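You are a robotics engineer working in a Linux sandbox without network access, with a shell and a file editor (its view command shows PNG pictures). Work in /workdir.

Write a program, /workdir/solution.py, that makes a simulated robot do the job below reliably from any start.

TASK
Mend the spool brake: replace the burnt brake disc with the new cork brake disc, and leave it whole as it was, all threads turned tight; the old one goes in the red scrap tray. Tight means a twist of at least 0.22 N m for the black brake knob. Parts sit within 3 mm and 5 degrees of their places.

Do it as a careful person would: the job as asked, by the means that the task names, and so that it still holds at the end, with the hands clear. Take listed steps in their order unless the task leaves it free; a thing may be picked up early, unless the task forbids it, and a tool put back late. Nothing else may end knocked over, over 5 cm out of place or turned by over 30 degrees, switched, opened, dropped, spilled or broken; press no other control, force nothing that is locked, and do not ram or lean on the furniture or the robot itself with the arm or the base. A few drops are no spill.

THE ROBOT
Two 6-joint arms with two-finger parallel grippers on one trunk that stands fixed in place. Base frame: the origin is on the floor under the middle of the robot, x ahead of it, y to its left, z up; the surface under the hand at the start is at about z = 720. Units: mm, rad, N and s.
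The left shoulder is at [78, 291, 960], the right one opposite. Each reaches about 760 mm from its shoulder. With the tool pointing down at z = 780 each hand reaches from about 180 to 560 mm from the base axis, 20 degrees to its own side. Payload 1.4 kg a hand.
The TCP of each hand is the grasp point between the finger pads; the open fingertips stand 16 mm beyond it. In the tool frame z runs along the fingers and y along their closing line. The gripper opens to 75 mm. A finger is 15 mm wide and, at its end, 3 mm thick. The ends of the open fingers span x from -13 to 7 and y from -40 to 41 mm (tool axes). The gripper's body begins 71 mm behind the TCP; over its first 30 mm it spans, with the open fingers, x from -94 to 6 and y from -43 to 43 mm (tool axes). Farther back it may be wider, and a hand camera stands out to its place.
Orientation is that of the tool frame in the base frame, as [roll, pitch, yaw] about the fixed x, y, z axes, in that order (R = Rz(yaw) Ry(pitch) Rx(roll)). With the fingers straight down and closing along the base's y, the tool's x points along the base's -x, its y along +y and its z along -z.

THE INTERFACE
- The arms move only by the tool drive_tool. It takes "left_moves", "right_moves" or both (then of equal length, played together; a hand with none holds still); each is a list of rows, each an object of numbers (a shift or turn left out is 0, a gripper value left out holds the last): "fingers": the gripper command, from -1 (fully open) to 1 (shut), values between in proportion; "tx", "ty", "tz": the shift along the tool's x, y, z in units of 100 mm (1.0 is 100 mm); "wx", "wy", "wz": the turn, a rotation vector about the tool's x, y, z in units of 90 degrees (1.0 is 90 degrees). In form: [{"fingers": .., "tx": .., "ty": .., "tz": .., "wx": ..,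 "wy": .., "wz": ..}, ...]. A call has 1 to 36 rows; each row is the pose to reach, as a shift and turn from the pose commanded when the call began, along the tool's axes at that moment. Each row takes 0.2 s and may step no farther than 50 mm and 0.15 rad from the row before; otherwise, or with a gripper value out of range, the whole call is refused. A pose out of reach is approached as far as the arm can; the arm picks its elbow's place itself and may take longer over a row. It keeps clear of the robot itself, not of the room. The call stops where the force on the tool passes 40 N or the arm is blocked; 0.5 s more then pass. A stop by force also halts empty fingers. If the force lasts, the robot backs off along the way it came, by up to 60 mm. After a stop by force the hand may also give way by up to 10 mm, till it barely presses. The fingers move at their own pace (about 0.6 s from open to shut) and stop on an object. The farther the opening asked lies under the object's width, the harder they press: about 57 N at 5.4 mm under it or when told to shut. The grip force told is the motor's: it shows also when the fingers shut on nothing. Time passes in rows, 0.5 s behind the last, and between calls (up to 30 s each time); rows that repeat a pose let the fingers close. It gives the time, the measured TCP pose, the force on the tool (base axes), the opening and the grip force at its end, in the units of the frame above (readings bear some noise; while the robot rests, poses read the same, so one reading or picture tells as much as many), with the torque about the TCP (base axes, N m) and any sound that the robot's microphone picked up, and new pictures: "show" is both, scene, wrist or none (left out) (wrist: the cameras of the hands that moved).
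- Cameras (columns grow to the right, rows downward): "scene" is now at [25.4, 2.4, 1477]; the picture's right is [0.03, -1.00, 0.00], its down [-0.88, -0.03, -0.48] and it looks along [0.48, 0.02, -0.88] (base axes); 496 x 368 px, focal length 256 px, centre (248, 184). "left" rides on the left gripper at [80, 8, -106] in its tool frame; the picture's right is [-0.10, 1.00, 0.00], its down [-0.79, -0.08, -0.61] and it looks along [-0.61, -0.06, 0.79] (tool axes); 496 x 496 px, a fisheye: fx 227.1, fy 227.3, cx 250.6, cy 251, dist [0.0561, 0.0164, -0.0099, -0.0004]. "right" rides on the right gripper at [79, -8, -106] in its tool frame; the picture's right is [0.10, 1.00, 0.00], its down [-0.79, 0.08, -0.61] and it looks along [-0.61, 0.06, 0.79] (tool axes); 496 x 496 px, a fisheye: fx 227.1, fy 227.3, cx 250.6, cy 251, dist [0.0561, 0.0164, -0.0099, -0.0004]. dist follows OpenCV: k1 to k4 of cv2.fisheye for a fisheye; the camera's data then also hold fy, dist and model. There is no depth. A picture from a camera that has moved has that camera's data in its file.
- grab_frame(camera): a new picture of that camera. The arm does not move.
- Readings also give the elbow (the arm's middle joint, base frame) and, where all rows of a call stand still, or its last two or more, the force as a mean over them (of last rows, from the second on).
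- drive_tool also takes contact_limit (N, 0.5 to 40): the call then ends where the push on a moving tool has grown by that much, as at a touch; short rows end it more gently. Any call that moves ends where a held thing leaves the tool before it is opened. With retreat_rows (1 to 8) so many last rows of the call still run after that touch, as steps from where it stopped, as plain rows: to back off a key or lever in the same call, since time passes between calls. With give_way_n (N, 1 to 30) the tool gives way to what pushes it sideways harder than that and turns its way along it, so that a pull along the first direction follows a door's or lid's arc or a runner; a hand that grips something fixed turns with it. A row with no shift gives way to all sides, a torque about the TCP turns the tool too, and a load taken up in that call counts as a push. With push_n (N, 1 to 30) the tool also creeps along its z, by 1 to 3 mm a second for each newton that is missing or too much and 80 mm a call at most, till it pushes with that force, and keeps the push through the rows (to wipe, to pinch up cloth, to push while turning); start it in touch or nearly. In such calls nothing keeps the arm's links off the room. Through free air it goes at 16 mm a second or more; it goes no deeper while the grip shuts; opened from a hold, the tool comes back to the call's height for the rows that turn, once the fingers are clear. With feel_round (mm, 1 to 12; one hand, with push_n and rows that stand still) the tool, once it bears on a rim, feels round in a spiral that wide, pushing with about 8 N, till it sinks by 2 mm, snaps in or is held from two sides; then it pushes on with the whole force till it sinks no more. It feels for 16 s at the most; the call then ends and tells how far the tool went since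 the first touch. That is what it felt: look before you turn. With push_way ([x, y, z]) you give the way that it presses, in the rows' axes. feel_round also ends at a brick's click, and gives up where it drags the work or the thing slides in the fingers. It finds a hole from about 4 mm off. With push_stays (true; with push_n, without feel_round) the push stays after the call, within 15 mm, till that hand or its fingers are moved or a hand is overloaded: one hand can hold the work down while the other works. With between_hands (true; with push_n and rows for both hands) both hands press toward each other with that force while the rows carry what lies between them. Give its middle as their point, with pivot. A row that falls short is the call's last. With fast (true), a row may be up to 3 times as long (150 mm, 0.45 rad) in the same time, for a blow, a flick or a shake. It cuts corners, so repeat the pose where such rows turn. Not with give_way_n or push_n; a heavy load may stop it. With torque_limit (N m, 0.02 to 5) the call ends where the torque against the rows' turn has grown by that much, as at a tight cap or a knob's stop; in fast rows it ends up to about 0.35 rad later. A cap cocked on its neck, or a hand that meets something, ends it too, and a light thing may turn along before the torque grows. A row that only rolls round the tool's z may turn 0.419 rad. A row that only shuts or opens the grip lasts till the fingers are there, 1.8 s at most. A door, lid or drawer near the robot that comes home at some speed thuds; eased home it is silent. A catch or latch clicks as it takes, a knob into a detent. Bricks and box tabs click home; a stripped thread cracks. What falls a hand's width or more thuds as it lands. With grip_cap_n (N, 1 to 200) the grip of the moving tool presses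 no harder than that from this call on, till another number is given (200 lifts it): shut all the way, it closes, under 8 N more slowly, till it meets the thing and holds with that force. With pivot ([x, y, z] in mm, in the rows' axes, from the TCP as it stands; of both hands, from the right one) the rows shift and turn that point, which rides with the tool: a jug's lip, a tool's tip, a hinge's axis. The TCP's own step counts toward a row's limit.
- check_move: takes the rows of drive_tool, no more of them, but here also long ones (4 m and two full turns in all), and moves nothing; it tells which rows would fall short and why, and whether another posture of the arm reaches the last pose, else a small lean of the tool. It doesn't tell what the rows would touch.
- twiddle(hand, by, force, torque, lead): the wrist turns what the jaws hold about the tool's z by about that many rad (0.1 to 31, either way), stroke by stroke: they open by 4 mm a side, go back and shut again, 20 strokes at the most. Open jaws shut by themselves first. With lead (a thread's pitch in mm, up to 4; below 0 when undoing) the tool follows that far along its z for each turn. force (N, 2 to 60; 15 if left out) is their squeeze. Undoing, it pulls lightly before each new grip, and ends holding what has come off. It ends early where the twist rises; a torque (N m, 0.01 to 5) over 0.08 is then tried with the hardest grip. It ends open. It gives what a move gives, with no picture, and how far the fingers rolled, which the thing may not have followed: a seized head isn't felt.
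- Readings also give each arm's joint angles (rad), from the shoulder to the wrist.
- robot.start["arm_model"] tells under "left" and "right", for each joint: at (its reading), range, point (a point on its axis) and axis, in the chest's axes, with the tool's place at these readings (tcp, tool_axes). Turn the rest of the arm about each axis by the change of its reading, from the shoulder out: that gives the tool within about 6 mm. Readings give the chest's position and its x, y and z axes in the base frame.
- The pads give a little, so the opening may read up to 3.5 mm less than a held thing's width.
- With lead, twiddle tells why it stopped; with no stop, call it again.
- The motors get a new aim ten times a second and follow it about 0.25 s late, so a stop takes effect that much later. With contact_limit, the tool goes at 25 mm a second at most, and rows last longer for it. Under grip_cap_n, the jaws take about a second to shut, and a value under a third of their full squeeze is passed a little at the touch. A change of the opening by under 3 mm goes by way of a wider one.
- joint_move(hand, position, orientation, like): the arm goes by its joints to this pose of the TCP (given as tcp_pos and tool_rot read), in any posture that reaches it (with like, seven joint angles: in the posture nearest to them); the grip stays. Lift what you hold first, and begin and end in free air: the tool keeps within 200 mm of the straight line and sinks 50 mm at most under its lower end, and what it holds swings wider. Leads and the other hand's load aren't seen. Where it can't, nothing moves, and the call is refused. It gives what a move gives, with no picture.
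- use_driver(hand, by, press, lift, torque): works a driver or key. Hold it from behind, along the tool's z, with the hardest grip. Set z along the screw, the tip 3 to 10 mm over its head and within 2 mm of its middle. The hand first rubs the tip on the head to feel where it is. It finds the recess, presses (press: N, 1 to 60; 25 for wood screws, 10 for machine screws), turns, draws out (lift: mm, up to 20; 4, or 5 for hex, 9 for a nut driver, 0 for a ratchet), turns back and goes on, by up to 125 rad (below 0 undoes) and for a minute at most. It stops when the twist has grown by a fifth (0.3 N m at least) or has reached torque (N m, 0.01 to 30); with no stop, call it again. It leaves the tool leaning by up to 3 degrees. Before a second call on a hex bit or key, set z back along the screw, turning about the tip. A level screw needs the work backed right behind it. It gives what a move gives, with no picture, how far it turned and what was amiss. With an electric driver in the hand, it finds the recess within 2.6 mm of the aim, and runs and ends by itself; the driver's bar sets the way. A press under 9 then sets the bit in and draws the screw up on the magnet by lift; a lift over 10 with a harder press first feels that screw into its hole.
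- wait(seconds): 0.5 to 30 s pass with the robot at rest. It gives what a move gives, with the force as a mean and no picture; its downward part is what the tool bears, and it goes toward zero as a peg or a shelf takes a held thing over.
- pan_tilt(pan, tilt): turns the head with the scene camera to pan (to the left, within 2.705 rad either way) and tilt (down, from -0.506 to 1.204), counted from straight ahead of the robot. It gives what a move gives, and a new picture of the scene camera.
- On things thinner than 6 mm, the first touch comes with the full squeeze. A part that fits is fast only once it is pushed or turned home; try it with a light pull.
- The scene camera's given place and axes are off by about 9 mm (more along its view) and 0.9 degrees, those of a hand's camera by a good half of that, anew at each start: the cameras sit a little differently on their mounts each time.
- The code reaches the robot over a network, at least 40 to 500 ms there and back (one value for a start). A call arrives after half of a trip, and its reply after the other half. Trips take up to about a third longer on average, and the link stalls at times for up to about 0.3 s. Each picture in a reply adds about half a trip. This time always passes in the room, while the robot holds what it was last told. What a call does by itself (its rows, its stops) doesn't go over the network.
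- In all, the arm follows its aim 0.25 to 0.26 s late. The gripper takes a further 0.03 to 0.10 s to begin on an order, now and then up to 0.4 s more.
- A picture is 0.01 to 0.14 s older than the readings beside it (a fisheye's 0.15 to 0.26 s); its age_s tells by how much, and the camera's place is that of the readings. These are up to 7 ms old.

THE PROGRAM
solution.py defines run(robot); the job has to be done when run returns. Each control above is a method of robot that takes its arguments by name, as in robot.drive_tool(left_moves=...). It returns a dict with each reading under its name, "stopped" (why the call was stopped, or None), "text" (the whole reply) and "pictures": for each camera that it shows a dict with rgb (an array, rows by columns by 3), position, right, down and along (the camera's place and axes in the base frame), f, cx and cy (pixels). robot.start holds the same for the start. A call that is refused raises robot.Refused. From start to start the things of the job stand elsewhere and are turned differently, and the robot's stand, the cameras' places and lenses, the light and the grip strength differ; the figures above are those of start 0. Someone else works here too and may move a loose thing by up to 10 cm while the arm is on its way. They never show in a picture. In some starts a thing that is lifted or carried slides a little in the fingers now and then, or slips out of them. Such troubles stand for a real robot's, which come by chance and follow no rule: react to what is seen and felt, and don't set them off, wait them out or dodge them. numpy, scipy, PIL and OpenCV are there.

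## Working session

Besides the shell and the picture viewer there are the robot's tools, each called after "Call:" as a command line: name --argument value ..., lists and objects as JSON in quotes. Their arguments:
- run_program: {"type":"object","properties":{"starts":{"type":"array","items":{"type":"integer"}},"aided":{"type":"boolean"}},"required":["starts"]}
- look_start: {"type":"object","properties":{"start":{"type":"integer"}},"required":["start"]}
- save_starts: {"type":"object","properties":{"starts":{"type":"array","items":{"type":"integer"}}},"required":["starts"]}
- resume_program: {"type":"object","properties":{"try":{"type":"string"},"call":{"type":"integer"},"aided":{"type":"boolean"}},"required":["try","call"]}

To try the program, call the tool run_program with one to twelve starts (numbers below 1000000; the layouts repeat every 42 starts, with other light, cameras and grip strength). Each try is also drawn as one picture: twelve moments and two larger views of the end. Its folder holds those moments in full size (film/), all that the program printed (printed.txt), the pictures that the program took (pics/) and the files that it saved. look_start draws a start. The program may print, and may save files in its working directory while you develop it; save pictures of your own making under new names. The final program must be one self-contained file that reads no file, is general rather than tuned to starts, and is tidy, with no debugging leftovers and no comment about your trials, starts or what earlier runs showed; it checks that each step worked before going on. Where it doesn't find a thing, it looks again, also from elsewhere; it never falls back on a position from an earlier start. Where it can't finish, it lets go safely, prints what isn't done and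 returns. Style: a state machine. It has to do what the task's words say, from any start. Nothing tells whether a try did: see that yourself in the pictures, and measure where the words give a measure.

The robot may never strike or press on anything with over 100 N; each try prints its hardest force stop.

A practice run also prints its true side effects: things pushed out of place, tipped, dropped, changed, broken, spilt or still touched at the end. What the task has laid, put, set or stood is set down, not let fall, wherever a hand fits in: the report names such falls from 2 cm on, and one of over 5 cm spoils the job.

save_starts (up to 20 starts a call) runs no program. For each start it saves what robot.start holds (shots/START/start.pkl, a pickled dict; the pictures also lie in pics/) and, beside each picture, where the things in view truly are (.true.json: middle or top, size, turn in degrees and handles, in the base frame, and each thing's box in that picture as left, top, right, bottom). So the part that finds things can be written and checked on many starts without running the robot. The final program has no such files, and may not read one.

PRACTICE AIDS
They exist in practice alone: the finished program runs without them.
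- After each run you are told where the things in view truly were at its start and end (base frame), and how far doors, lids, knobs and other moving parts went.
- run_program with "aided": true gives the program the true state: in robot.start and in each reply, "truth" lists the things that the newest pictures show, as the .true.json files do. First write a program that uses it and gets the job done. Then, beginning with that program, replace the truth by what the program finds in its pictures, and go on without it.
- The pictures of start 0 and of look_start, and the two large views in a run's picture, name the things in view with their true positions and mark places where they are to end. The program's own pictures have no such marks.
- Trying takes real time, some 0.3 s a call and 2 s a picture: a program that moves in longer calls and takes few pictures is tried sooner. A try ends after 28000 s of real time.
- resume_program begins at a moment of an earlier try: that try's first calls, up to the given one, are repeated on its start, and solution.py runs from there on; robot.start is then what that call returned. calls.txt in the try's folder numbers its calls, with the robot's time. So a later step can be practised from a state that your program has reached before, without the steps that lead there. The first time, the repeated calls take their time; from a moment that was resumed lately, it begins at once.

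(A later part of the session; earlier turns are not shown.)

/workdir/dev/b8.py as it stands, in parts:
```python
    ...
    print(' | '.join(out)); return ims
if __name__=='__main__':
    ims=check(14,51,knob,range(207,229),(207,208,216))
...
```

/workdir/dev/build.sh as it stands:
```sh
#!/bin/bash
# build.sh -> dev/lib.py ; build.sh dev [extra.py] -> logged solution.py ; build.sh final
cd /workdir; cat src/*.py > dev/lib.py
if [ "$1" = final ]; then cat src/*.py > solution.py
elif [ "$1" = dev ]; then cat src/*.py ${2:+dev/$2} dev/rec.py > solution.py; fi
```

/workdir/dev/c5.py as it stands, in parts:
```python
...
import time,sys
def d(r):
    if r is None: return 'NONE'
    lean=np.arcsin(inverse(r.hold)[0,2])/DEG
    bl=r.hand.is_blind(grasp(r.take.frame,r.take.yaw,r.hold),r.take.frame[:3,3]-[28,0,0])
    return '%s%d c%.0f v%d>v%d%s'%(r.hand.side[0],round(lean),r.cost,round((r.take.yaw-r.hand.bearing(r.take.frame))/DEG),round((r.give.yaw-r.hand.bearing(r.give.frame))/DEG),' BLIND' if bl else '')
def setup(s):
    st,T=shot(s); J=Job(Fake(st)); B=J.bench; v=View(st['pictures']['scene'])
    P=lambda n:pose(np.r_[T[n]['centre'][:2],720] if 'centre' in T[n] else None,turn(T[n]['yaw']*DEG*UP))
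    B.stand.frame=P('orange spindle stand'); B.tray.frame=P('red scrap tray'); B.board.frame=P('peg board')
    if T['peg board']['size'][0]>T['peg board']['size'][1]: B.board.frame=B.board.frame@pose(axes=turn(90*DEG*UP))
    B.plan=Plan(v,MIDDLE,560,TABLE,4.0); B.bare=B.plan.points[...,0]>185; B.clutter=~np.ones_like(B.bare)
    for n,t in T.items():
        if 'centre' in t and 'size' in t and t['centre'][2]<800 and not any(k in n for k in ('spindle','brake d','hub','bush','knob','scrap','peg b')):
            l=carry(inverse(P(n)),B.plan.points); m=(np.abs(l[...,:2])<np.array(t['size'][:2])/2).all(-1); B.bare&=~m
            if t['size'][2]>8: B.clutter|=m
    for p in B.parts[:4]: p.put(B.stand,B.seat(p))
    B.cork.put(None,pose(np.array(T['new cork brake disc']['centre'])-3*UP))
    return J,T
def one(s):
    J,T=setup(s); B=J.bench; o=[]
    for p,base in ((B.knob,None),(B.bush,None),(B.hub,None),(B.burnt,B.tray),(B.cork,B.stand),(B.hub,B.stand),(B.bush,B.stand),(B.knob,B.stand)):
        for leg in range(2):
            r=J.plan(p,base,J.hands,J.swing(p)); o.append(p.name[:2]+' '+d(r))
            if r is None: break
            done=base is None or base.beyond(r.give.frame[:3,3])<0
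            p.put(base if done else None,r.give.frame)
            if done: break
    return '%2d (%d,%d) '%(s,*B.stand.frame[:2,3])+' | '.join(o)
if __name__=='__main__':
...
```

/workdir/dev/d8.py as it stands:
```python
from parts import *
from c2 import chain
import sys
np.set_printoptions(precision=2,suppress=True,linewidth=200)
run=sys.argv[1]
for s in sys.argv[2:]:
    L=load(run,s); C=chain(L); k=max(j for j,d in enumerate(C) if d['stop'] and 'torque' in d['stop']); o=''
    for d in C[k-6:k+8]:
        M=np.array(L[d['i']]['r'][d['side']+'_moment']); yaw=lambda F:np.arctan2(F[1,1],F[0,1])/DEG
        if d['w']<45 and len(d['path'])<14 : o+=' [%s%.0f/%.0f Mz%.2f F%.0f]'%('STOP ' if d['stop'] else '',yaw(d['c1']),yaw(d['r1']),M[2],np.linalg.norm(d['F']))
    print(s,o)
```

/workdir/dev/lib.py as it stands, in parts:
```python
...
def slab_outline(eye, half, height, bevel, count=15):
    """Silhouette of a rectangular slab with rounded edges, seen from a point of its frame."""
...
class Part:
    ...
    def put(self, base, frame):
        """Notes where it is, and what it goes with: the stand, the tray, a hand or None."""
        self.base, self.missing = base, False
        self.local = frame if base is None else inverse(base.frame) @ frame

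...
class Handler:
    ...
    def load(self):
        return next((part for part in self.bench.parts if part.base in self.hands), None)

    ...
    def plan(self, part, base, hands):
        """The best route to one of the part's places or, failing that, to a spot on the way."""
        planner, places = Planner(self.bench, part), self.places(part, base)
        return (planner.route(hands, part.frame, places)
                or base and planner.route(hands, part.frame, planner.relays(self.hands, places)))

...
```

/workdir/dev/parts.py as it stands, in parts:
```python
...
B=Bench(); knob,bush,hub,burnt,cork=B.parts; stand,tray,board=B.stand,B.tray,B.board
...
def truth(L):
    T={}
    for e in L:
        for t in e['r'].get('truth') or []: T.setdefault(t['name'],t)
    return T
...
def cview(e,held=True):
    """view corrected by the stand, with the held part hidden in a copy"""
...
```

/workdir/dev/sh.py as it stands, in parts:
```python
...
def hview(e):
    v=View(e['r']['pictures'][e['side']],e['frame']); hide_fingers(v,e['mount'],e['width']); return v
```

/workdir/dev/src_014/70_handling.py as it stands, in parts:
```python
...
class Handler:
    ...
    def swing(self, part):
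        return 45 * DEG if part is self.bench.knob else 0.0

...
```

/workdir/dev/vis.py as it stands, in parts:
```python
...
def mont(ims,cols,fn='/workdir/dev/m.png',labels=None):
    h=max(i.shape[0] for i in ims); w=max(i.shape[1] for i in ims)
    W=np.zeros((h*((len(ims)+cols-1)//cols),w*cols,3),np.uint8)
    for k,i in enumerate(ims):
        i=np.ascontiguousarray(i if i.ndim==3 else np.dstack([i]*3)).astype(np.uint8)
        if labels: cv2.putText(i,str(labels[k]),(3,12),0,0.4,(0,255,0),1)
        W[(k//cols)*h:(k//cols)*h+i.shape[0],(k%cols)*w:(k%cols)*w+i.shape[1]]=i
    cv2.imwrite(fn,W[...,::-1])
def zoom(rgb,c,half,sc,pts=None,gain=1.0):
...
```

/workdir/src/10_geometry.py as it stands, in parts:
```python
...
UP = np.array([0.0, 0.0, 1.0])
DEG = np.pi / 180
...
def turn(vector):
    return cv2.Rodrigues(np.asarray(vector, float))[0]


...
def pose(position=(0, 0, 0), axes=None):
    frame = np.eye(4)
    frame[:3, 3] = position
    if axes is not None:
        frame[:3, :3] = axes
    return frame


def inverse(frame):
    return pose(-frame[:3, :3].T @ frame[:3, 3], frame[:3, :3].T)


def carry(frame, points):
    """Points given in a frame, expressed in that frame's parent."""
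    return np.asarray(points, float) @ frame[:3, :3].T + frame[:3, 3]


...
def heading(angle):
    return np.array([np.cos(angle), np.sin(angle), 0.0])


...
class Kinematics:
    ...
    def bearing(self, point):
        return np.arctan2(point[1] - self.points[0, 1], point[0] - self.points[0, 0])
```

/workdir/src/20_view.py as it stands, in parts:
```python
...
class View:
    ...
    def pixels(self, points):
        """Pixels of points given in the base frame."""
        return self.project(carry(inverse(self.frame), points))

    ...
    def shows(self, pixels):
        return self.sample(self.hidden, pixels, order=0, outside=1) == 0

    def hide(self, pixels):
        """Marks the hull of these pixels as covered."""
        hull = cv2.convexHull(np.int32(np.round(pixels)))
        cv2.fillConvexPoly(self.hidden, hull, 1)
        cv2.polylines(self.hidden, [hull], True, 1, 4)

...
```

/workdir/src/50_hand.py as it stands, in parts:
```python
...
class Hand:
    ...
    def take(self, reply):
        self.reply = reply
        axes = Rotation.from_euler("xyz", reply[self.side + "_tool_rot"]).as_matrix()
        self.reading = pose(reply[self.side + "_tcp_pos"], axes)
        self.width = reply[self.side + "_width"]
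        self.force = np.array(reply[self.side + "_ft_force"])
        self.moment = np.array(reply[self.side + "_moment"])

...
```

```bash
cd /workdir/dev && python3 - <<'E'
s=open('c5.py').read()
s=s.replace("B.bare=B.plan.points[...,0]>185;","edge=min(carry(sl.frame,[[a*sl.half[0],b*sl.half[1],0] for a in (-1,1) for b in (-1,1)])[:,0].min() for sl in B.slabs)-48; B.bare=B.plan.points[...,0]>max(edge,205);")
s=s.replace("    for p,base in ((B.knob","    for k,(p,base) in enumerate(((B.knob").replace("(B.knob,B.stand)):","(B.knob,B.stand))):\n        for h in J.hands: h.offset=-(OFF+6*(k>3))*heading(h.bearing(B.stand.frame))")
s=s.replace(",J.swing(p))",")").replace("def d(r):","OFF=float(sys.argv[1]) if len(sys.argv)>1 else 12\ndef d(r):").replace("Pool(4)","Pool(2)")
s=s.replace("""'%s%d c%.0f v%d>v%d%s'%(r.hand.side[0],round(lean),r.cost,round((r.take.yaw-r.hand.bearing(r.take.frame))/DEG),round((r.give.yaw-r.hand.bearing(r.give.frame))/DEG),""","""'%s%d c%.0f%s'%(r.hand.side[0],round(lean),r.cost,""").replace("' | '.join","'|'.join")
open('c5.py','w').write(s)
E
OMP_NUM_THREADS=1 timeout 560 python3 c5.py 12
```

```text
 0 (416,-6) kn l13 c6|bu l13 c6|hu l13 c6|bu r13 c1|co l13 c17|hu l13 c1|bu l13 c1|kn l19 c3
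 1 (416,-15) kn r13 c11|bu l13 c11|hu r25 c11|bu r13 c1|co l13 c17|hu r25 c5|bu l13 c2|kn r13 c2
 2 (418,-90) kn r13 c7|bu r13 c9|hu r25 c11|bu r13 c2|co l25 c20|hu r30 c7|bu r13 c1|kn r13 c1
 3 (480,-98) kn r13 c6|bu r13 c7|hu r13 c6|bu r13 c1|co l35 c27|hu r13 c1|bu r13 c1|kn r13 c1
 4 (467,-103) kn r13 c7|bu r19 c8|hu r13 c6|bu r13 c1|co l35 c27|hu r13 c1|bu r19 c3|kn r13 c1
 5 (402,-81) kn r13 c6|bu r13 c6|hu r13 c6|bu r13 c1|co l25 c20|hu r13 c1|bu r13 c1|kn r13 c1
 6 (455,-86) kn r13 c7|bu r13 c7|hu r13 c6|bu r13 c1|co l30 c22|hu r13 c1|bu r13 c1|kn r13 c1
 7 (349,-138) kn r13 c6|bu r13 c6|hu r13 c6|bu r13 c1|co r19 c18|hu r13 c1|bu r13 c1|kn r13 c1
 8 (522,24) kn l30 c16|bu l25 c12|hu l25 c10|bu r30 c10|co l30 c22|hu l30 c7|bu l25 c9|kn l30 c10
 9 (246,-76) kn r13 c6|bu r13 c7|hu l13 c6|bu r-8 c7|co l13 c19|hu l13 c1|bu r13 c1|kn r13 c1
10 (363,-107) kn r13 c6|bu r13 c7|hu r13 c6|bu r7 c5|co l25 c20|hu r13 c1|bu r13 c2|kn r13 c1
11 (470,-10) kn l25 c10|bu r19 c9|hu r19 c8|bu r19 c3|co l25 c20|hu r19 c3|bu r19 c3|kn l25 c5
12 (419,199) kn l13 c6|bu l13 c6|hu l13 c6|bu l35 c14|co l35 c34|hu l13 c1|bu l13 c1|kn l13 c1
13 (428,-10) kn l13 c6|bu r13 c5|hu l13 c6|bu r13 c1|co l19 c18|hu r13 c1|bu r19 c3|kn l19 c3
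14 (365,-142) kn r13 c6|bu r13 c6|hu r13 c6|bu r7 c5|co r13 c17|hu r13 c1|bu r19 c3|kn r13 c1
15 (452,207) kn l13 c6|bu l13 c6|hu l13 c6|bu l35 c15|co l19 c25|hu l13 c1|bu l13 c1|kn l13 c1
16 (405,-87) kn r13 c6|bu r13 c6|hu r13 c6|bu r13 c1|co l25 c20|hu r13 c1|bu r13 c1|kn r19 c3
17 (500,-134) kn r13 c7|bu r13 c7|hu r13 c7|bu r13 c1|co l13 c23|co r13 c1|hu r13 c1|bu r13 c2|kn r19 c3
18 (489,27) kn l25 c11|bu l19 c9|hu l19 c8|bu r25 c5|co l25 c20|hu l25 c5|bu l25 c5|kn l30 c7
19 (368,-62) kn l13 c6|bu r19 c8|hu r13 c7|bu r13 c1|co l13 c17|hu r13 c1|bu r19 c3|kn l13 c1
20 (359,-96) kn r13 c6|bu r13 c6|hu r13 c6|bu r13 c1|co l19 c18|hu r13 c1|bu r13 c1|kn r13 c4
21 (322,6) kn r13 c6|bu l13 c6|hu l13 c6|bu r13 c1|co l13 c17|hu l13 c1|bu l13 c1|kn r13 c1
22 (457,-32) kn r13 c6|bu r13 c6|hu r13 c6|bu r13 c1|co l25 c20|hu r13 c1|bu r13 c1|kn r19 c3
23 (355,-154) kn r13 c6|bu r13 c6|hu r13 c6|bu r13 c1|co r19 c18|hu r13 c1|bu r13 c1|kn r13 c1
24 (431,-5) kn l13 c6|bu r19 c8|hu r13 c8|bu r13 c1|co l19 c18|hu r13 c1|bu r19 c3|kn r13 c1
25 (327,-76) kn r13 c6|bu r13 c6|hu r13 c6|bu r13 c1|co l13 c17|hu r13 c1|bu r13 c1|kn r13 c1
26 (354,-7) kn l19 c8|bu l13 c7|hu r13 c7|bu r13 c1|co l13 c17|hu r19 c3|bu l13 c1|kn l19 c3
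27 (465,0) kn l25 c10|bu r25 c11|hu l19 c9|bu r19 c3|co l19 c18|hu r19 c3|bu r25 c6|kn l25 c5
28 (491,-71) kn r19 c8|bu r25 c10|hu r19 c8|bu r19 c3|co l30 c25|hu r19 c3|bu r25 c5|kn r19 c3
29 (422,-89) kn r13 c6|bu r13 c7|hu r13 c6|bu r13 c1|co l25 c20|hu r13 c1|bu r13 c1|kn r13 c1
30 (414,-92) kn r13 c6|bu r13 c6|hu r13 c6|bu r13 c2|co l25 c20|hu r13 c1|bu r13 c1|kn r13 c1
31 (380,-114) kn r13 c6|bu r13 c5|hu r13 c6|bu r13 c1|co l25 c20|hu r13 c1|bu r13 c1|kn r13 c1
32 (378,-45) kn l13 c6|bu l13 c6|hu r13 c6|bu r13 c1|co l13 c19|hu r13 c1|bu l13 c1|kn l13 c1
33 (403,167) kn l13 c6|bu l13 c6|hu l13 c6|bu l30 c8|co l-20 c38|hu l13 c1|bu l13 c1|kn l13 c1
34 (451,64) kn l13 c6|bu l13 c7|hu l13 c6|bu r25 c5|co l13 c17|hu l13 c1|bu l13 c1|kn l13 c1
35 (408,32) kn l13 c6|bu l13 c6|hu r13 c6|bu r13 c1|co l13 c17|hu r19 c3|bu l13 c1|kn l13 c1
36 (359,-52) kn l13 c6|bu l13 c5|hu r13 c6|bu r13 c1|co l13 c17|hu r13 c1|bu r13 c1|kn l13 c1
37 (454,-112) kn r13 c6|bu r13 c7|hu r30 c13|bu r13 c1|co l30 c25|hu r30 c10|bu r13 c1|kn r13 c1
38 (321,-49) kn r13 c7|bu r13 c9|hu r13 c6|bu r13 c1|co l13 c17|hu r13 c1|bu r13 c1|kn r13 c1
39 (469,-102) kn r13 c6|bu r13 c6|hu r13 c6|bu r13 c1|co l35 c27|hu r13 c1|bu r13 c1|kn r19 c3
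40 (455,-94) kn r13 c6|bu r13 c7|hu r13 c6|bu r13 c1|co l30 c22|hu r13 c1|bu r13 c1|kn r13 c1
41 (364,-94) kn r13 c6|bu r13 c6|hu r13 c6|bu r13 c1|co l19 c19|hu r13 c1|bu r13 c1|kn r13 c1
327.1800220012665
```

```bash
cd /workdir && dev/build.sh dev && python3 -c "import solution" && rm -f out.txt; cat > dev/ov.sh <<'E'
#!/bin/bash
for d in /workdir/runs/$1*; do echo "== ${d##*/} $(grep -c . $d/calls.txt)"; grep -h "TROUBLE\|stopped\|wrench\|seated.*False\|seated knob\|text:\|PRINT\|Error" $d/out.txt | grep -v "torque grew\|TROUBLE stopped" | cut -c1-140 | awk '!s[substr($0,10,50)]++' | head -${2:-8}; done
E
chmod +x dev/ov.sh
```

```text
(no output)
```

Call:
run_program --starts '[85,87,92,93,94,95,96,97,98,99,100,101]' --aided true

```text
start 85: the program ran to its end; ended at 781 s after 237 calls; force stops 0; side effects: none; picture: runs/019_start85/film.png
truly, at the start (base frame, mm): orange spindle stand middle [416.0, -15.0, 761.0], turned -98.0 degrees; new cork brake disc middle [432.0, 216.0, 745.0], turned -91.0 degrees; grey spool hub middle [416.0, -15.0, 762.0], turned -98.0 degrees; red spring bush middle [416.0, -15.0, 786.0], turned -98.0 degrees; black brake knob middle [416.0, -15.0, 804.0], turned -98.0 degrees; brake scrap top [421.0, -221.0, 724.0], turned -97.0 degrees; peg board middle [456.0, 172.0, 735.0], turned -91.0 degrees; red scrap tray middle [421.0, -221.0, 735.0], turned -97.0 degrees; blue work t-shirt middle [482.0, -442.0, 768.0]; grey laundry tray middle [460.0, -450.0, 750.0], turned 180.0 degrees
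truly, at the end (base frame, mm): orange spindle stand middle [416.0, -15.0, 761.0], turned -98.0 degrees; grey spool hub middle [416.0, -15.0, 762.0], turned -97.0 degrees; red spring bush middle [416.0, -15.0, 786.0], turned -97.0 degrees; black brake knob middle [416.0, -15.0, 804.0], turned -79.0 degrees; burnt brake disc middle [423.0, -229.0, 727.0], turned -123.0 degrees; brake scrap top [424.0, -230.0, 724.0], turned -97.0 degrees; blue work t-shirt middle [482.0, -442.0, 768.0]; grey laundry tray middle [460.0, -450.0, 750.0], turned 180.0 degrees; folded blue t-shirt middle [477.0, 518.0, 749.0], turned -89.0 degrees; folded blue t-shirt middle [482.0, 522.0, 729.0], turned -91.0 degrees; red scrap tray middle [424.0, -230.0, 735.0], turned -97.0 degrees

start 87: the program ran to its end; ended at 773 s after 238 calls; force stops 0; side effects: none; picture: runs/019_start87/film.png
truly, at the start (base frame, mm): orange spindle stand middle [480.0, -98.0, 761.0], turned -52.0 degrees; new cork brake disc middle [452.0, 181.0, 745.0], turned -93.0 degrees; grey spool hub middle [480.0, -98.0, 762.0], turned -52.0 degrees; black brake knob middle [480.0, -98.0, 804.0], turned -52.0 degrees; brake scrap top [467.0, -321.0, 724.0], turned -79.0 degrees; red scrap tray middle [467.0, -321.0, 735.0], turned -79.0 degrees; peg board middle [475.0, 137.0, 735.0], turned -93.0 degrees; blue work t-shirt middle [532.0, -542.0, 768.0]
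truly, at the end (base frame, mm): orange spindle stand middle [480.0, -98.0, 761.0], turned -52.0 degrees; new cork brake disc middle [480.0, -98.0, 741.0], turned -177.0 degrees; grey spool hub middle [479.0, -98.0, 762.0], turned -52.0 degrees; red spring bush middle [480.0, -98.0, 786.0], turned -51.0 degrees; black brake knob middle [480.0, -98.0, 804.0], turned 3.0 degrees; burnt brake disc middle [472.0, -321.0, 727.0], turned -81.0 degrees; brake scrap top [469.0, -314.0, 724.0], turned -79.0 degrees; blue work t-shirt middle [532.0, -542.0, 768.0]; grey laundry tray middle [510.0, -550.0, 750.0], turned 180.0 degrees; red scrap tray middle [469.0, -314.0, 735.0], turned -79.0 degrees; folded blue t-shirt middle [527.0, 417.0, 749.0], turned -89.0 degrees; folded blue t-shirt middle [532.0, 422.0, 729.0], turned -91.0 degrees

start 92: the program ran to its end; ended at 741 s after 239 calls; force stops 0; side effects: none; picture: runs/019_start92/film.png
truly, at the start (base frame, mm): orange spindle stand middle [522.0, 24.0, 761.0], turned -73.0 degrees; new cork brake disc middle [400.0, 268.0, 745.0], turned -92.0 degrees; grey spool hub middle [522.0, 24.0, 762.0], turned -73.0 degrees; red spring bush middle [522.0, 24.0, 786.0], turned -73.0 degrees; black brake knob middle [522.0, 24.0, 804.0], turned -73.0 degrees; brake scrap top [398.0, -220.0, 724.0], turned -108.0 degrees; peg board middle [424.0, 224.0, 735.0], turned -92.0 degrees; red scrap tray middle [398.0, -220.0, 735.0], turned -108.0 degrees; folded blue t-shirt middle [477.0, 518.0, 749.0], turned -89.0 degrees; folded blue t-shirt middle [482.0, 522.0, 729.0], turned -91.0 degrees
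truly, at the end (base frame, mm): orange spindle stand middle [522.0, 23.0, 761.0], turned -73.0 degrees; grey spool hub middle [522.0, 23.0, 762.0], turned -73.0 degrees; red spring bush middle [522.0, 23.0, 786.0], turned -73.0 degrees; black brake knob middle [522.0, 23.0, 804.0], turned -9.0 degrees; burnt brake disc middle [401.0, -224.0, 727.0], turned -95.0 degrees; brake scrap top [404.0, -222.0, 724.0], turned -108.0 degrees; blue work t-shirt middle [482.0, -442.0, 768.0]; grey laundry tray middle [460.0, -450.0, 750.0], turned 180.0 degrees; folded blue t-shirt middle [477.0, 518.0, 749.0], turned -89.0 degrees; folded blue t-shirt middle [482.0, 522.0, 729.0], turned -91.0 degrees; red scrap tray middle [404.0, -222.0, 735.0], turned -108.0 degrees; peg board middle [424.0, 224.0, 735.0], turned -92.0 degrees

start 93: the program ran to its end; ended at 748 s after 231 calls; force stops 0; side effects: none; picture: runs/019_start93/film.png
truly, at the start (base frame, mm): orange spindle stand middle [246.0, -76.0, 761.0], turned -65.0 degrees; new cork brake disc middle [272.0, 203.0, 745.0], turned -101.0 degrees; grey spool hub middle [246.0, -76.0, 762.0], turned -65.0 degrees; red spring bush middle [246.0, -76.0, 786.0], turned -65.0 degrees; black brake knob middle [246.0, -76.0, 804.0], turned -65.0 degrees; brake scrap top [248.0, -291.0, 724.0], turned -87.0 degrees; peg board middle [288.0, 156.0, 735.0], turned -101.0 degrees; red scrap tray middle [248.0, -291.0, 735.0], turned -87.0 degrees; blue work t-shirt middle [332.0, -492.0, 768.0]; grey laundry tray middle [310.0, -500.0, 750.0], turned 180.0 degrees; spool brake leaflet middle [641.0, -12.0, 853.0], turned -92.0 degrees
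truly, at the end (base frame, mm): orange spindle stand middle [246.0, -77.0, 761.0], turned -64.0 degrees; grey spool hub middle [245.0, -76.0, 762.0], turned -64.0 degrees; red spring bush middle [245.0, -77.0, 786.0], turned -65.0 degrees; black brake knob middle [246.0, -77.0, 804.0], turned 5.0 degrees; burnt brake disc middle [261.0, -298.0, 727.0], turned -130.0 degrees; brake scrap top [246.0, -300.0, 724.0], turned -87.0 degrees; blue work t-shirt middle [332.0, -492.0, 768.0]; folded blue t-shirt middle [327.0, 468.0, 749.0], turned -89.0 degrees; grey laundry tray middle [310.0, -500.0, 750.0], turned 180.0 degrees; folded blue t-shirt middle [332.0, 472.0, 729.0], turned -91.0 degrees; red scrap tray middle [246.0, -300.0, 735.0], turned -87.0 degrees; peg board middle [288.0, 156.0, 735.0], turned -101.0 degrees; red towel middle [599.0, -532.0, 735.0]

start 94: the program ran to its end; ended at 757 s after 233 calls; force stops 0; side effects: none; picture: runs/019_start94/film.png
truly, at the start (base frame, mm): orange spindle stand middle [363.0, -107.0, 761.0], turned -97.0 degrees; new cork brake disc middle [305.0, 149.0, 745.0], turned -84.0 degrees; grey spool hub middle [363.0, -107.0, 762.0], turned -97.0 degrees; red spring bush middle [363.0, -107.0, 786.0], turned -97.0 degrees; black brake knob middle [363.0, -107.0, 804.0], turned -97.0 degrees; brake scrap top [255.0, -296.0, 724.0], turned -94.0 degrees; red scrap tray middle [255.0, -296.0, 735.0], turned -94.0 degrees; peg board middle [334.0, 109.0, 735.0], turned -84.0 degrees; blue work t-shirt middle [332.0, -542.0, 768.0]; grey laundry tray middle [310.0, -550.0, 750.0], turned 180.0 degrees; spool brake leaflet middle [651.0, -49.0, 853.0], turned -89.0 degrees
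truly, at the end (base frame, mm): orange spindle stand middle [363.0, -108.0, 761.0], turned -97.0 degrees; new cork brake disc middle [363.0, -108.0, 741.0], turned -115.0 degrees; grey spool hub middle [363.0, -107.0, 762.0], turned -100.0 degrees; red spring bush middle [363.0, -108.0, 786.0], turned -97.0 degrees; black brake knob middle [363.0, -108.0, 804.0], turned -32.0 degrees; burnt brake disc middle [259.0, -290.0, 727.0], turned 173.0 degrees; brake scrap top [262.0, -290.0, 724.0], turned -94.0 degrees; blue work t-shirt middle [332.0, -542.0, 768.0]; folded blue t-shirt middle [327.0, 418.0, 749.0], turned -89.0 degrees; grey laundry tray middle [310.0, -550.0, 750.0], turned 180.0 degrees; folded blue t-shirt middle [332.0, 422.0, 729.0], turned -91.0 degrees; red scrap tray middle [262.0, -290.0, 735.0], turned -94.0 degrees; red towel middle [598.0, -582.0, 735.0]

start 95: the program ran to its end; ended at 734 s after 237 calls; force stops 0; side effects: none; picture: runs/019_start95/film.png
truly, at the start (base frame, mm): orange spindle stand middle [470.0, -10.0, 761.0], turned -113.0 degrees; new cork brake disc middle [380.0, 283.0, 745.0], turned -88.0 degrees; grey spool hub middle [470.0, -10.0, 762.0], turned -113.0 degrees; red spring bush middle [470.0, -10.0, 786.0], turned -113.0 degrees; black brake knob middle [470.0, -10.0, 804.0], turned -113.0 degrees; brake scrap top [440.0, -204.0, 724.0], turned -89.0 degrees; red scrap tray middle [440.0, -204.0, 735.0], turned -89.0 degrees; peg board middle [406.0, 240.0, 735.0], turned -88.0 degrees; blue work t-shirt middle [432.0, -442.0, 768.0]; grey laundry tray middle [410.0, -450.0, 750.0], turned 180.0 degrees; spool brake leaflet middle [719.0, -15.0, 853.0], turned -93.0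 degrees
truly, at the end (base frame, mm): orange spindle stand middle [470.0, -11.0, 761.0], turned -113.0 degrees; grey spool hub middle [470.0, -12.0, 762.0], turned -115.0 degrees; red spring bush middle [471.0, -11.0, 786.0], turned -115.0 degrees; black brake knob middle [470.0, -11.0, 804.0], turned -47.0 degrees; burnt brake disc middle [441.0, -200.0, 727.0], turned -136.0 degrees; brake scrap top [439.0, -196.0, 724.0], turned -90.0 degrees; blue work t-shirt middle [432.0, -442.0, 768.0]; folded blue t-shirt middle [427.0, 518.0, 749.0], turned -89.0 degrees; grey laundry tray middle [410.0, -450.0, 750.0], turned 180.0 degrees; folded blue t-shirt middle [432.0, 522.0, 729.0], turned -91.0 degrees; peg board middle [406.0, 240.0, 735.0], turned -88.0 degrees; red scrap tray middle [439.0, -196.0, 735.0], turned -90.0 degrees

start 96: the program ran to its end; ended at 801 s after 227 calls; force stops 0; side effects: none; picture: runs/019_start96/film.png
truly, at the start (base frame, mm): orange spindle stand middle [419.0, 199.0, 761.0], turned -9.0 degrees; new cork brake disc middle [209.0, 398.0, 745.0], turned -42.0 degrees; grey spool hub middle [419.0, 199.0, 762.0], turned -9.0 degrees; red spring bush middle [419.0, 199.0, 786.0], turned -9.0 degrees; black brake knob middle [419.0, 199.0, 804.0], turned -9.0 degrees; brake scrap top [615.0, 88.0, 724.0], turned -33.0 degrees; peg board middle [257.0, 388.0, 735.0], turned -42.0 degrees; folded blue t-shirt middle [77.0, 597.0, 749.0], turned -44.0 degrees; folded blue t-shirt middle [78.0, 604.0, 729.0], turned -46.0 degrees; red scrap tray middle [615.0, 88.0, 735.0], turned -33.0 degrees
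truly, at the end (base frame, mm): orange spindle stand middle [419.0, 199.0, 761.0], turned -10.0 degrees; grey spool hub middle [419.0, 200.0, 762.0], turned -9.0 degrees; red spring bush middle [419.0, 199.0, 786.0], turned -9.0 degrees; black brake knob middle [419.0, 199.0, 804.0], turned 50.0 degrees; burnt brake disc middle [616.0, 92.0, 727.0], turned -14.0 degrees; brake scrap top [618.0, 91.0, 724.0], turned -33.0 degrees; peg board middle [257.0, 388.0, 735.0], turned -42.0 degrees; folded blue t-shirt middle [77.0, 597.0, 749.0], turned -44.0 degrees; folded blue t-shirt middle [78.0, 604.0, 729.0], turned -46.0 degrees; yellow tray middle [343.0, 767.0, 735.0], turned -135.0 degrees

start 97: the program ran to its end; ended at 535 s after 173 calls; force stops 8, the hardest at 48 N; side effects: none; picture: runs/019_start97/film.png
truly, at the start (base frame, mm): orange spindle stand middle [428.0, -10.0, 761.0], turned -56.0 degrees; new cork brake disc middle [374.0, 274.0, 745.0], turned -100.0 degrees; grey spool hub middle [428.0, -10.0, 762.0], turned -56.0 degrees; red spring bush middle [428.0, -10.0, 786.0], turned -56.0 degrees; black brake knob middle [428.0, -10.0, 804.0], turned -56.0 degrees; brake scrap top [478.0, -239.0, 724.0], turned -89.0 degrees; peg board middle [391.0, 228.0, 735.0], turned -100.0 degrees; red scrap tray middle [478.0, -239.0, 735.0], turned -89.0 degrees
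truly, at the end (base frame, mm): orange spindle stand middle [428.0, -10.0, 761.0], turned -56.0 degrees; new cork brake disc middle [374.0, 274.0, 745.0], turned -100.0 degrees; grey spool hub middle [312.0, -92.0, 738.0], turned -73.0 degrees; red spring bush middle [287.0, 27.0, 726.0], turned -65.0 degrees; black brake knob middle [339.0, 87.0, 732.0], turned -76.0 degrees; burnt brake disc middle [342.0, -196.0, 723.0], turned -74.0 degrees; brake scrap top [478.0, -239.0, 724.0], turned -89.0 degrees; blue work t-shirt middle [432.0, -442.0, 768.0]; folded blue t-shirt middle [427.0, 518.0, 749.0], turned -89.0 degrees; grey laundry tray middle [410.0, -450.0, 750.0], turned 180.0 degrees; folded blue t-shirt middle [432.0, 522.0, 729.0], turned -91.0 degrees; peg board middle [391.0, 228.0, 735.0], turned -100.0 degrees; red scrap tray middle [478.0, -239.0, 735.0], turned -89.0 degrees
Gave up (stopped in row 1 (right hand): the force on the tool passed its limit at 41 N (the readings are from after the stop); the commanded pose is now the measured one). Not done: scrapping the burnt disc, fitting the cork disc, fitting the hub, fitting the bush, fitting the knob, tightening the knob

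start 98: the program ran to its end; ended at 750 s after 230 calls; force stops 0; side effects: none; picture: runs/019_start98/film.png
truly, at the start (base frame, mm): orange spindle stand middle [365.0, -142.0, 761.0], turned -95.0 degrees; new cork brake disc middle [247.0, 111.0, 745.0], turned -89.0 degrees; grey spool hub middle [365.0, -142.0, 762.0], turned -95.0 degrees; red spring bush middle [365.0, -142.0, 786.0], turned -95.0 degrees; black brake knob middle [365.0, -142.0, 804.0], turned -95.0 degrees; brake scrap top [251.0, -333.0, 724.0], turned -97.0 degrees; peg board middle [273.0, 69.0, 735.0], turned -89.0 degrees; red scrap tray middle [251.0, -333.0, 735.0], turned -97.0 degrees; blue work t-shirt middle [332.0, -592.0, 768.0]; spool brake leaflet middle [623.0, -122.0, 853.0], turned -98.0 degrees; grey laundry tray middle [310.0, -600.0, 750.0], turned 180.0 degrees; folded blue t-shirt middle [327.0, 368.0, 749.0], turned -89.0 degrees
truly, at the end (base frame, mm): orange spindle stand middle [365.0, -143.0, 761.0], turned -95.0 degrees; new cork brake disc middle [365.0, -142.0, 741.0], turned -139.0 degrees; grey spool hub middle [365.0, -143.0, 762.0], turned -95.0 degrees; red spring bush middle [365.0, -143.0, 786.0], turned -95.0 degrees; black brake knob middle [365.0, -143.0, 804.0], turned -25.0 degrees; burnt brake disc middle [246.0, -335.0, 727.0], turned 172.0 degrees; brake scrap top [245.0, -336.0, 724.0], turned -97.0 degrees; blue work t-shirt middle [332.0, -592.0, 768.0]; folded blue t-shirt middle [327.0, 368.0, 749.0], turned -89.0 degrees; grey laundry tray middle [310.0, -600.0, 750.0], turned 180.0 degrees; folded blue t-shirt middle [332.0, 372.0, 729.0], turned -91.0 degrees; red scrap tray middle [245.0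, -336.0, 735.0], turned -97.0 degrees; red towel middle [598.0, -632.0, 735.0]

start 99: the program ran to its end; ended at 708 s after 229 calls; force stops 0; side effects: none; picture: runs/019_start99/film.png
truly, at the start (base frame, mm): orange spindle stand middle [452.0, 207.0, 761.0], turned -44.0 degrees; new cork brake disc middle [214.0, 393.0, 745.0], turned -42.0 degrees; grey spool hub middle [452.0, 207.0, 762.0], turned -44.0 degrees; red spring bush middle [452.0, 207.0, 786.0], turned -44.0 degrees; black brake knob middle [452.0, 207.0, 804.0], turned -44.0 degrees; brake scrap top [603.0, 75.0, 724.0], turned -62.0 degrees; peg board middle [262.0, 383.0, 735.0], turned -42.0 degrees; spool brake leaflet middle [687.0, 394.0, 853.0], turned -43.0 degrees; red scrap tray middle [603.0, 75.0, 735.0], turned -62.0 degrees; folded blue t-shirt middle [77.0, 597.0, 749.0], turned -44.0 degrees; folded blue t-shirt middle [78.0, 604.0, 729.0], turned -46.0 degrees
truly, at the end (base frame, mm): orange spindle stand middle [453.0, 207.0, 761.0], turned -44.0 degrees; grey spool hub middle [453.0, 207.0, 762.0], turned -44.0 degrees; red spring bush middle [452.0, 207.0, 786.0], turned -45.0 degrees; black brake knob middle [453.0, 207.0, 804.0], turned 17.0 degrees; burnt brake disc middle [598.0, 74.0, 727.0], turned -54.0 degrees; brake scrap top [603.0, 75.0, 724.0], turned -62.0 degrees; peg board middle [262.0, 383.0, 735.0], turned -42.0 degrees; folded blue t-shirt middle [77.0, 597.0, 749.0], turned -44.0 degrees; folded blue t-shirt middle [78.0, 604.0, 729.0], turned -46.0 degrees; yellow tray middle [343.0, 767.0, 735.0], turned -135.0 degrees

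start 100: the program ran to its end; ended at 754 s after 227 calls; force stops 0; side effects: none; picture: runs/019_start100/film.png
truly, at the start (base frame, mm): orange spindle stand middle [405.0, -87.0, 761.0], turned -115.0 degrees; new cork brake disc middle [298.0, 182.0, 745.0], turned -89.0 degrees; grey spool hub middle [405.0, -87.0, 762.0], turned -115.0 degrees; red spring bush middle [405.0, -87.0, 786.0], turned -115.0 degrees; black brake knob middle [405.0, -87.0, 804.0], turned -115.0 degrees; brake scrap top [300.0, -333.0, 724.0], turned -88.0 degrees; red scrap tray middle [300.0, -333.0, 735.0], turned -88.0 degrees; peg board middle [324.0, 140.0, 735.0], turned -89.0 degrees; blue work t-shirt middle [382.0, -542.0, 768.0]; grey laundry tray middle [360.0, -550.0, 750.0], turned 180.0 degrees; spool brake leaflet middle [694.0, -88.0, 853.0], turned -105.0 degrees; folded blue t-shirt middle [377.0, 418.0, 749.0], turned -89.0 degrees
truly, at the end (base frame, mm): orange spindle stand middle [405.0, -87.0, 761.0], turned -115.0 degrees; new cork brake disc middle [405.0, -86.0, 741.0], turned -98.0 degrees; grey spool hub middle [404.0, -87.0, 762.0], turned -114.0 degrees; red spring bush middle [404.0, -87.0, 786.0], turned -114.0 degrees; black brake knob middle [405.0, -87.0, 804.0], turned -61.0 degrees; burnt brake disc middle [298.0, -328.0, 727.0], turned -156.0 degrees; brake scrap top [301.0, -327.0, 724.0], turned -88.0 degrees; blue work t-shirt middle [382.0, -542.0, 768.0]; folded blue t-shirt middle [377.0, 418.0, 749.0], turned -89.0 degrees; grey laundry tray middle [360.0, -550.0, 750.0], turned 180.0 degrees; folded blue t-shirt middle [382.0, 422.0, 729.0], turned -91.0 degrees; red scrap tray middle [301.0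, -327.0, 735.0], turned -88.0 degrees; peg board middle [324.0, 140.0, 735.0], turned -89.0 degrees

start 101: the program ran to its end; ended at 803 s after 257 calls; force stops 0; side effects: none; picture: runs/019_start101/film.png
truly, at the start (base frame, mm): orange spindle stand middle [500.0, -134.0, 761.0], turned -112.0 degrees; new cork brake disc middle [450.0, 178.0, 745.0], turned -90.0 degrees; grey spool hub middle [500.0, -134.0, 762.0], turned -112.0 degrees; black brake knob middle [500.0, -134.0, 804.0], turned -112.0 degrees; brake scrap top [404.0, -339.0, 724.0], turned -95.0 degrees; red scrap tray middle [404.0, -339.0, 735.0], turned -95.0 degrees; peg board middle [475.0, 135.0, 735.0], turned -90.0 degrees; blue work t-shirt middle [482.0, -542.0, 768.0]; grey laundry tray middle [460.0, -550.0, 750.0], turned 180.0 degrees
truly, at the end (base frame, mm): orange spindle stand middle [500.0, -134.0, 761.0], turned -112.0 degrees; new cork brake disc middle [501.0, -134.0, 741.0], turned -117.0 degrees; grey spool hub middle [500.0, -134.0, 762.0], turned -114.0 degrees; red spring bush middle [500.0, -134.0, 786.0], turned -100.0 degrees; black brake knob middle [500.0, -134.0, 804.0], turned -49.0 degrees; burnt brake disc middle [405.0, -337.0, 727.0], turned -140.0 degrees; brake scrap top [404.0, -339.0, 724.0], turned -95.0 degrees; blue work t-shirt middle [482.0, -542.0, 768.0]; grey laundry tray middle [460.0, -550.0, 750.0], turned 180.0 degrees; folded blue t-shirt middle [477.0, 418.0, 749.0], turned -89.0 degrees; folded blue t-shirt middle [482.0, 422.0, 729.0], turned -91.0 degrees; red scrap tray middle [404.0, -339.0, 735.0], turned -95.0 degrees
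```

```bash
cd /workdir; dev/ov.sh 019
```

```text
== 019_start100 227
223  743   wrench True [15.  7. 54.]
226  747   seated knob True q0.86 TRUE [0, 0, 72] t0 y-61
== 019_start101 257
142  468 TROUBLE the hub does not slide down the spindle
253  792   wrench True [21. -2. 50.]
256  797   seated knob True q0.70 TRUE [0, 0, 72] t0 y-49
== 019_start85 237
233  770   wrench True [ 26. -20.  56.]
236  774   seated knob True q0.74 TRUE [0, 0, 72] t0 y-79
== 019_start87 238
234  761   wrench True [15. 36. 60.]
237  766   seated knob True q0.79 TRUE [0, 0, 72] t0 y3
== 019_start92 239
235  730   wrench True [35.  4. 51.]
238  734   seated knob True q0.80 TRUE [0, 0, 72] t0 y-9
== 019_start93 231
227  737   wrench True [ 13. -38.  64.]
230  741   seated knob True q0.83 TRUE [0, 0, 72] t0 y5
== 019_start94 233
 97  354    text: right hand out of reach, approached as far as the arm can: row 9 (row 9: the arm would meet the robot's body; short by 10.
 97  354 TROUBLE the arm fell short
229  746   wrench True [13. 23. 56.]
232  750   seated knob True q0.71 TRUE [0, 0, 72] t0 y-32
== 019_start95 237
233  723   wrench True [  6. -18.  51.]
236  727   seated knob True q0.73 TRUE [0, 0, 72] t0 y-47
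== 019_start96 227
223  789   wrench True [40.  8. 49.]
226  794   seated knob True q0.79 TRUE [0, 0, 72] t0 y50
== 019_start97 173
111  390    stopped: stopped in row 7 (right hand): the force on the tool passed its limit at 45 N (the readings are from after the stop); t
119  409    stopped: stopped in row 6 (right hand): the force on the tool passed its limit at 48 N (the readings are from after the stop); t
136  448    stopped: stopped in row 1 (right hand): the force on the tool passed its limit at 40 N (the readings are from after the stop); t
173  534 PRINT Gave up (stopped in row 1 (right hand): the force on the tool passed its limit at 41 N (the readings are from after the stop)
== 019_start98 230
 96  349    text: right hand out of reach, approached as far as the arm can: row 8 (row 8: the arm would meet the robot's body; short by 4.0
 96  349 TROUBLE the arm fell short
226  740   wrench True [17. 12. 54.]
229  744   seated knob True q0.85 TRUE [0, 0, 72] t0 y-25
== 019_start99 229
225  698   wrench True [28. -4. 51.]
228  702   seated knob True q0.80 TRUE [0, 0, 72] t0 y17
```

```bash
cd /workdir && awk '$1>=92 && $1<=137' runs/019_start97/out.txt | cut -c1-150; echo 94; awk '$1>=92 && $1<=102' runs/019_start94/out.txt | cut -c1-190; echo 101; awk '$1>=132 && $1<=156' runs/019_start101/out.txt | cut -c1-150; cd dev; python3 d8.py 19 85 93 87
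```

```text
 93  325  route burnt disc right lean 13.0 cost 1 veer 0 to [ 504.9 -237.1] off [3.5 8.2 4.6] [ 1.5 -0.4 -1.3] mount True
 94  329   home miss [-1.4  1.7  4.2] F [-1.8 -1.6  0.2] lag [ 2.6  1.7 -0.5]
 97  336   home miss [-0.  -1.   0.1] F [-1.2 -0.9  0. ] lag [-1.9 -0.3 -3.1]
 99  340    load burnt disc q1.00 w 54.5 [ 1.5  0.4 16. ] 12.3 at [-1.9 -0.  96.2] TRUE [-3, -1, 97] t2 y-57
100  344    load burnt disc q0.97 w 54.5 [ 1.8  0.3 15.5] 12.6 at [  71.4 -232.1   50.8] TRUE [70, -229, 53] t0 y-87
100  344   tray True [ 684.5 -410.5]
100  344 STATE scrap_burnt_disc
101  367    load burnt disc q0.98 w 54.5 [ 1.5  0.4 15.9] 12.0 at [ -88.1 -191.9   42.7] TRUE [-90, -190, 45] t0 y-75
105  374   let go burnt disc TRUE [-93, -187, 0] t0 y-74
105  374    part burnt disc q1.00 [ -92.8 -189.4   -1.8] slant 1.0 TRUE [-93, -187, 0] t0 y-74
105  374 STATE scrap_burnt_disc
106  378    part burnt disc q1.00 [ -90.5 -189.4   -2.2] slant 0.7 TRUE [-93, -187, 0] t0 y-74
106  378  route burnt disc right lean 35.0 cost 135 veer 0 to [ 659.5 -410.7] off [5.2 6.5 3.4] [ 1.5 -0.4 -1.4] mount True
107  381    part burnt disc q1.00 [ -90.7 -189.1   -2.7] slant 0.7 TRUE [-93, -187, 0] t0 y-74
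107  381   home miss [-1.1 -1.2 -3.4] F [-0.5  0.9  1.5] lag [-0.2 -1.8 -1.6]
108  383    part burnt disc q0.99 [ -90.5 -189.2   -2. ] slant 0.7 TRUE [-93, -187, 0] t0 y-74
109  385    part burnt disc q0.99 [ -90.6 -189.5   -2.3] slant 0.8 TRUE [-93, -187, 0] t0 y-74
110  388    part burnt disc q0.99 [ -90.7 -189.2   -2.6] slant 0.8 TRUE [-93, -187, 0] t0 y-74
111  390    stopped: stopped in row 7 (right hand): the force on the tool passed its limit at 45 N (the readings are from after the stop); the command
111  390 TROUBLE stopped in row 7 (right hand): the force on the tool passed its limit at 45 N (the readings are from after the stop); the commanded p
113  393 STATE scrap_burnt_disc
114  397    part burnt disc q1.00 [ -91.1 -188.3   -2.3] slant 0.9 TRUE [-93, -187, 0] t0 y-74
114  397  route burnt disc right lean 35.0 cost 135 veer 0 to [ 659.5 -410.7] off [5.2 6.5 3.4] [ 1.5 -0.4 -1.4] mount True
115  400    part burnt disc q1.00 [ -91.3 -188.2   -2. ] slant 0.8 TRUE [-93, -187, 0] t0 y-74
115  400   home miss [0.2 0.7 1.8] F [ 0.4 -0.5  0.6] lag [-2.  -0.5 -1. ]
116  402    part burnt disc q1.00 [ -90.8 -188.1   -2.3] slant 0.7 TRUE [-93, -187, 0] t0 y-74
117  404    part burnt disc q1.00 [ -90.8 -188.    -2.4] slant 0.8 TRUE [-93, -187, 0] t0 y-74
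118  407    part burnt disc q0.99 [ -91.  -188.    -2.6] slant 0.8 TRUE [-93, -187, 0] t0 y-74
119  409    stopped: stopped in row 6 (right hand): the force on the tool passed its limit at 48 N (the readings are from after the stop); the command
119  409 TROUBLE stopped in row 6 (right hand): the force on the tool passed its limit at 48 N (the readings are from after the stop); the commanded p
121  412 STATE scrap_burnt_disc
122  416    part burnt disc q1.00 [ -90.9 -188.3   -2.1] slant 0.9 TRUE [-93, -187, 0] t0 y-74
122  416  route burnt disc right lean 35.0 cost 135 veer 0 to [ 659.5 -410.7] off [5.2 6.5 3.4] [ 1.5 -0.4 -1.4] mount True
123  419    part burnt disc q1.00 [ -90.5 -189.2   -2. ] slant 0.7 TRUE [-93, -187, 0] t0 y-74
123  419   home miss [ 1.7 -0.1  1.8] F [-0.5  1.1  0.8] lag [ 0.3 -1.3 -0.8]
124  421    part burnt disc q1.00 [ -90.8 -188.6   -2.1] slant 0.7 TRUE [-93, -187, 0] t0 y-74
125  423    part burnt disc q0.99 [ -90.3 -189.4   -2.5] slant 0.7 TRUE [-93, -187, 0] t0 y-74
126  426    part burnt disc q0.99 [ -90.3 -189.4   -2.7] slant 0.7 TRUE [-93, -187, 0] t0 y-74
127  428    stopped: stopped in row 6 (right hand): the force on the tool passed its limit at 44 N (the readings are from after the stop); the command
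127  428 TROUBLE stopped in row 6 (right hand): the force on the tool passed its limit at 44 N (the readings are from after the stop); the commanded p
129  431 STATE scrap_burnt_disc
130  435    part burnt disc q1.00 [ -90.9 -188.8   -2.3] slant 0.8 TRUE [-93, -187, 0] t0 y-74
130  435  route burnt disc right lean 35.0 cost 135 veer 0 to [ 659.5 -410.7] off [5.2 6.5 3.4] [ 1.5 -0.4 -1.4] mount True
131  438    part burnt disc q1.00 [ -90.6 -189.5   -1.9] slant 0.8 TRUE [-93, -187, 0] t0 y-74
131  438   home miss [-2.9 -1.2  0.6] F [-0.1  0.7  0.6] lag [-1.4 -1.1  0.5]
132  440    part burnt disc q0.99 [ -90.8 -189.3   -2.1] slant 0.7 TRUE [-93, -187, 0] t0 y-74
133  442    part burnt disc q0.99 [ -90.8 -189.2   -2.1] slant 0.8 TRUE [-93, -187, 0] t0 y-74
134  445    part burnt disc q1.00 [ -90.4 -189.5   -2.6] slant 0.7 TRUE [-93, -187, 0] t0 y-74
135  447    part burnt disc q1.00 [ -90.3 -189.4   -2.8] slant 0.8 TRUE [-93, -187, 0] t0 y-74
135  447   home miss [ 1.4  0.9 -3.5] F [-14.   -4.6  32.5] lag [  0.1   0.9 -12.5]
136  448    stopped: stopped in row 1 (right hand): the force on the tool passed its limit at 40 N (the readings are from after the stop); the command
136  448 TROUBLE stopped in row 1 (right hand): the force on the tool passed its limit at 40 N (the readings are from after the stop); the commanded p
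94
 92  340   home miss [-1.4 -1.7 -1. ] F [-0.2 -0.7  0.5] lag [-0.1 -3.3 -5. ]
 93  342   home miss [-0.2 -0.9  0.9] F [0.2 0.  0.3] lag [ 0.1 -4.3 -3.8]
 95  347    load burnt disc q0.99 w 54.0 [ 0.6  0.2 15.3] 6.4 at [-1.4 -1.7 97.6] TRUE [-3, -3, 98] t1 y-97
 96  351    load burnt disc q0.98 w 54.0 [ 0.1  0.1 16.1] 5.4 at [ -74.4 -189.4   50.9] TRUE [-80, -179, 54] t1 y-128
 96  351   tray True [ 260.1 -308.9]
 97  354    text: right hand out of reach, approached as far as the arm can: row 9 (row 9: the arm would meet the robot's body; short by 10.0 mm and 0.0 rad)
 97  354 TROUBLE the arm fell short
 99  357 STATE scrap_burnt_disc
100  361    load burnt disc q0.94 w 53.8 [ 0.   0.  16.2] 5.6 at [-104.8 -198.7   47.2] TRUE [-110, -182, 50] t3 y174
100  361   tray True [ 260.7 -314.2]
101
132  442    part hub q1.00 [-121.3   60.8   -1. ] slant 0.7 TRUE [-123, 62, 0] t0 y-98
132  442   home miss [ 0.2 -0.2  0.7] F [0.  0.5 0.9] lag [-1.6 -0.1 -1.8]
133  444    part hub q0.98 [-120.8   59.9   -0.2] slant 0.9 TRUE [-123, 62, 0] t0 y-98
133  444   home miss [ 0.4 -0.7  1.3] F [-1.4 -0.1 -0.4] lag [-1.5  0.1 -1.2]
135  448    load hub q0.97 w 48.5 [ 4.7  0.1 29.1] 12.7 at [-125.4   58.4   27.7] TRUE [-127, 60, 27] t1 y-99
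136  451    load hub q1.00 w 48.5 [ 4.6  0.1 29.2] 12.6 at [-2.5 -1.4 98.8] TRUE [-4, 0, 99] t1 y-113
137  452    load hub q1.00 w 48.5 [ 4.6  0.1 29.4] 12.7 at [ 0.8  1.2 90.3] TRUE [5, 3, 90] t3 y-113
137  452   home miss [-0.8 -1.5  0.8] F [-1.9 -1.  -0.8] lag [1.5 0.1 2.6]
142  468 TROUBLE the hub does not slide down the spindle
149  479 STATE fit_hub
150  481    load hub q1.00 w 48.5 [ 4.7  0.1 29.4] 12.9 at [ 0.1 -1.4 94.8] TRUE [3, 1, 93] t4 y-112
151  483    load hub q1.00 w 48.5 [ 4.7  0.1 29.4] 12.8 at [-1.1 -0.1 93.4] TRUE [4, 1, 94] t4 y-113
152  485    load hub q1.00 w 48.5 [ 4.7  0.1 29.3] 12.7 at [ 1.7  1.2 93.7] TRUE [6, 2, 94] t3 y-113
153  488    load hub q1.00 w 48.5 [ 4.7  0.1 29.3] 12.7 at [ 1.1  0.2 92.9] TRUE [6, 2, 93] t3 y-113
153  488   home miss [-1.1 -0.5 -1.9] F [ 0.7  0.  -0.3] lag [-1.9  0.2 -0.8]
85  [0/1 Mz0.08 F1] [0/1 Mz0.04 F7] [0/1 Mz0.06 F2] [STOP 54/54 Mz-0.10 F1] [52/54 Mz0.09 F2] [50/53 Mz0.34 F2] [47/51 Mz0.37 F1] [45/49 Mz0.46 F2] [43/47 Mz0.47 F2] [40/45 Mz0.56 F1] [40/45 Mz0.51 F2]
93  [-22/-21 Mz0.07 F1] [-22/-21 Mz0.11 F5] [-22/-21 Mz0.11 F3] [STOP 45/45 Mz-0.16 F1] [42/44 Mz0.14 F1] [40/43 Mz0.36 F2] [38/41 Mz0.36 F4] [36/40 Mz0.50 F3] [33/38 Mz0.64 F4] [33/37 Mz0.54 F2]
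87  [76/76 Mz0.03 F3] [76/76 Mz0.10 F4] [76/77 Mz0.12 F6] [STOP 149/149 Mz-0.07 F1] [147/149 Mz0.15 F1] [145/147 Mz0.24 F1] [142/145 Mz0.32 F1] [140/144 Mz0.38 F2] [138/142 Mz0.46 F1] [136/140 Mz0.50 F1] [133/138 Mz0.60 F2]
```

```bash
cd /workdir/dev && cat > d12.py <<'E'
from b8 import *
def slabdraw(v,F,half,h):
    p,_,_=slab_outline((inverse(F)@v.frame)[:3,3],half,h,2.0); px=v.pixels(carry(F,p)); sh=v.shows(px)
    return zoom(v.rgb,(248,248),248,1,[(px[sh],(0,255,0)),(px[~sh],(255,0,255))],gain=1.2)
if __name__=='__main__':
    L=load(19,97); e=L[100]; v=hview(e); T=truth(L); t=T['red scrap tray']; off=e['stand'][:3,3]-np.r_[T['orange spindle stand']['centre'][:2],720]
    F=pose(np.r_[t['centre'][:2],720]+off,turn((t['yaw'])*DEG*UP)); ims=[slabdraw(v,F,tray.half,30)]
    L=load(19,101)
    for i in (136,137):
        e=L[i]; v,D=cview(e); hub.put(None,D@e['parts']['hub']); hub.hide(v); ims.append(slabdraw(v,e['stand'],stand.half,12))
    mont(ims,3)
E
python3 d12.py
```

```text
(no output)
```

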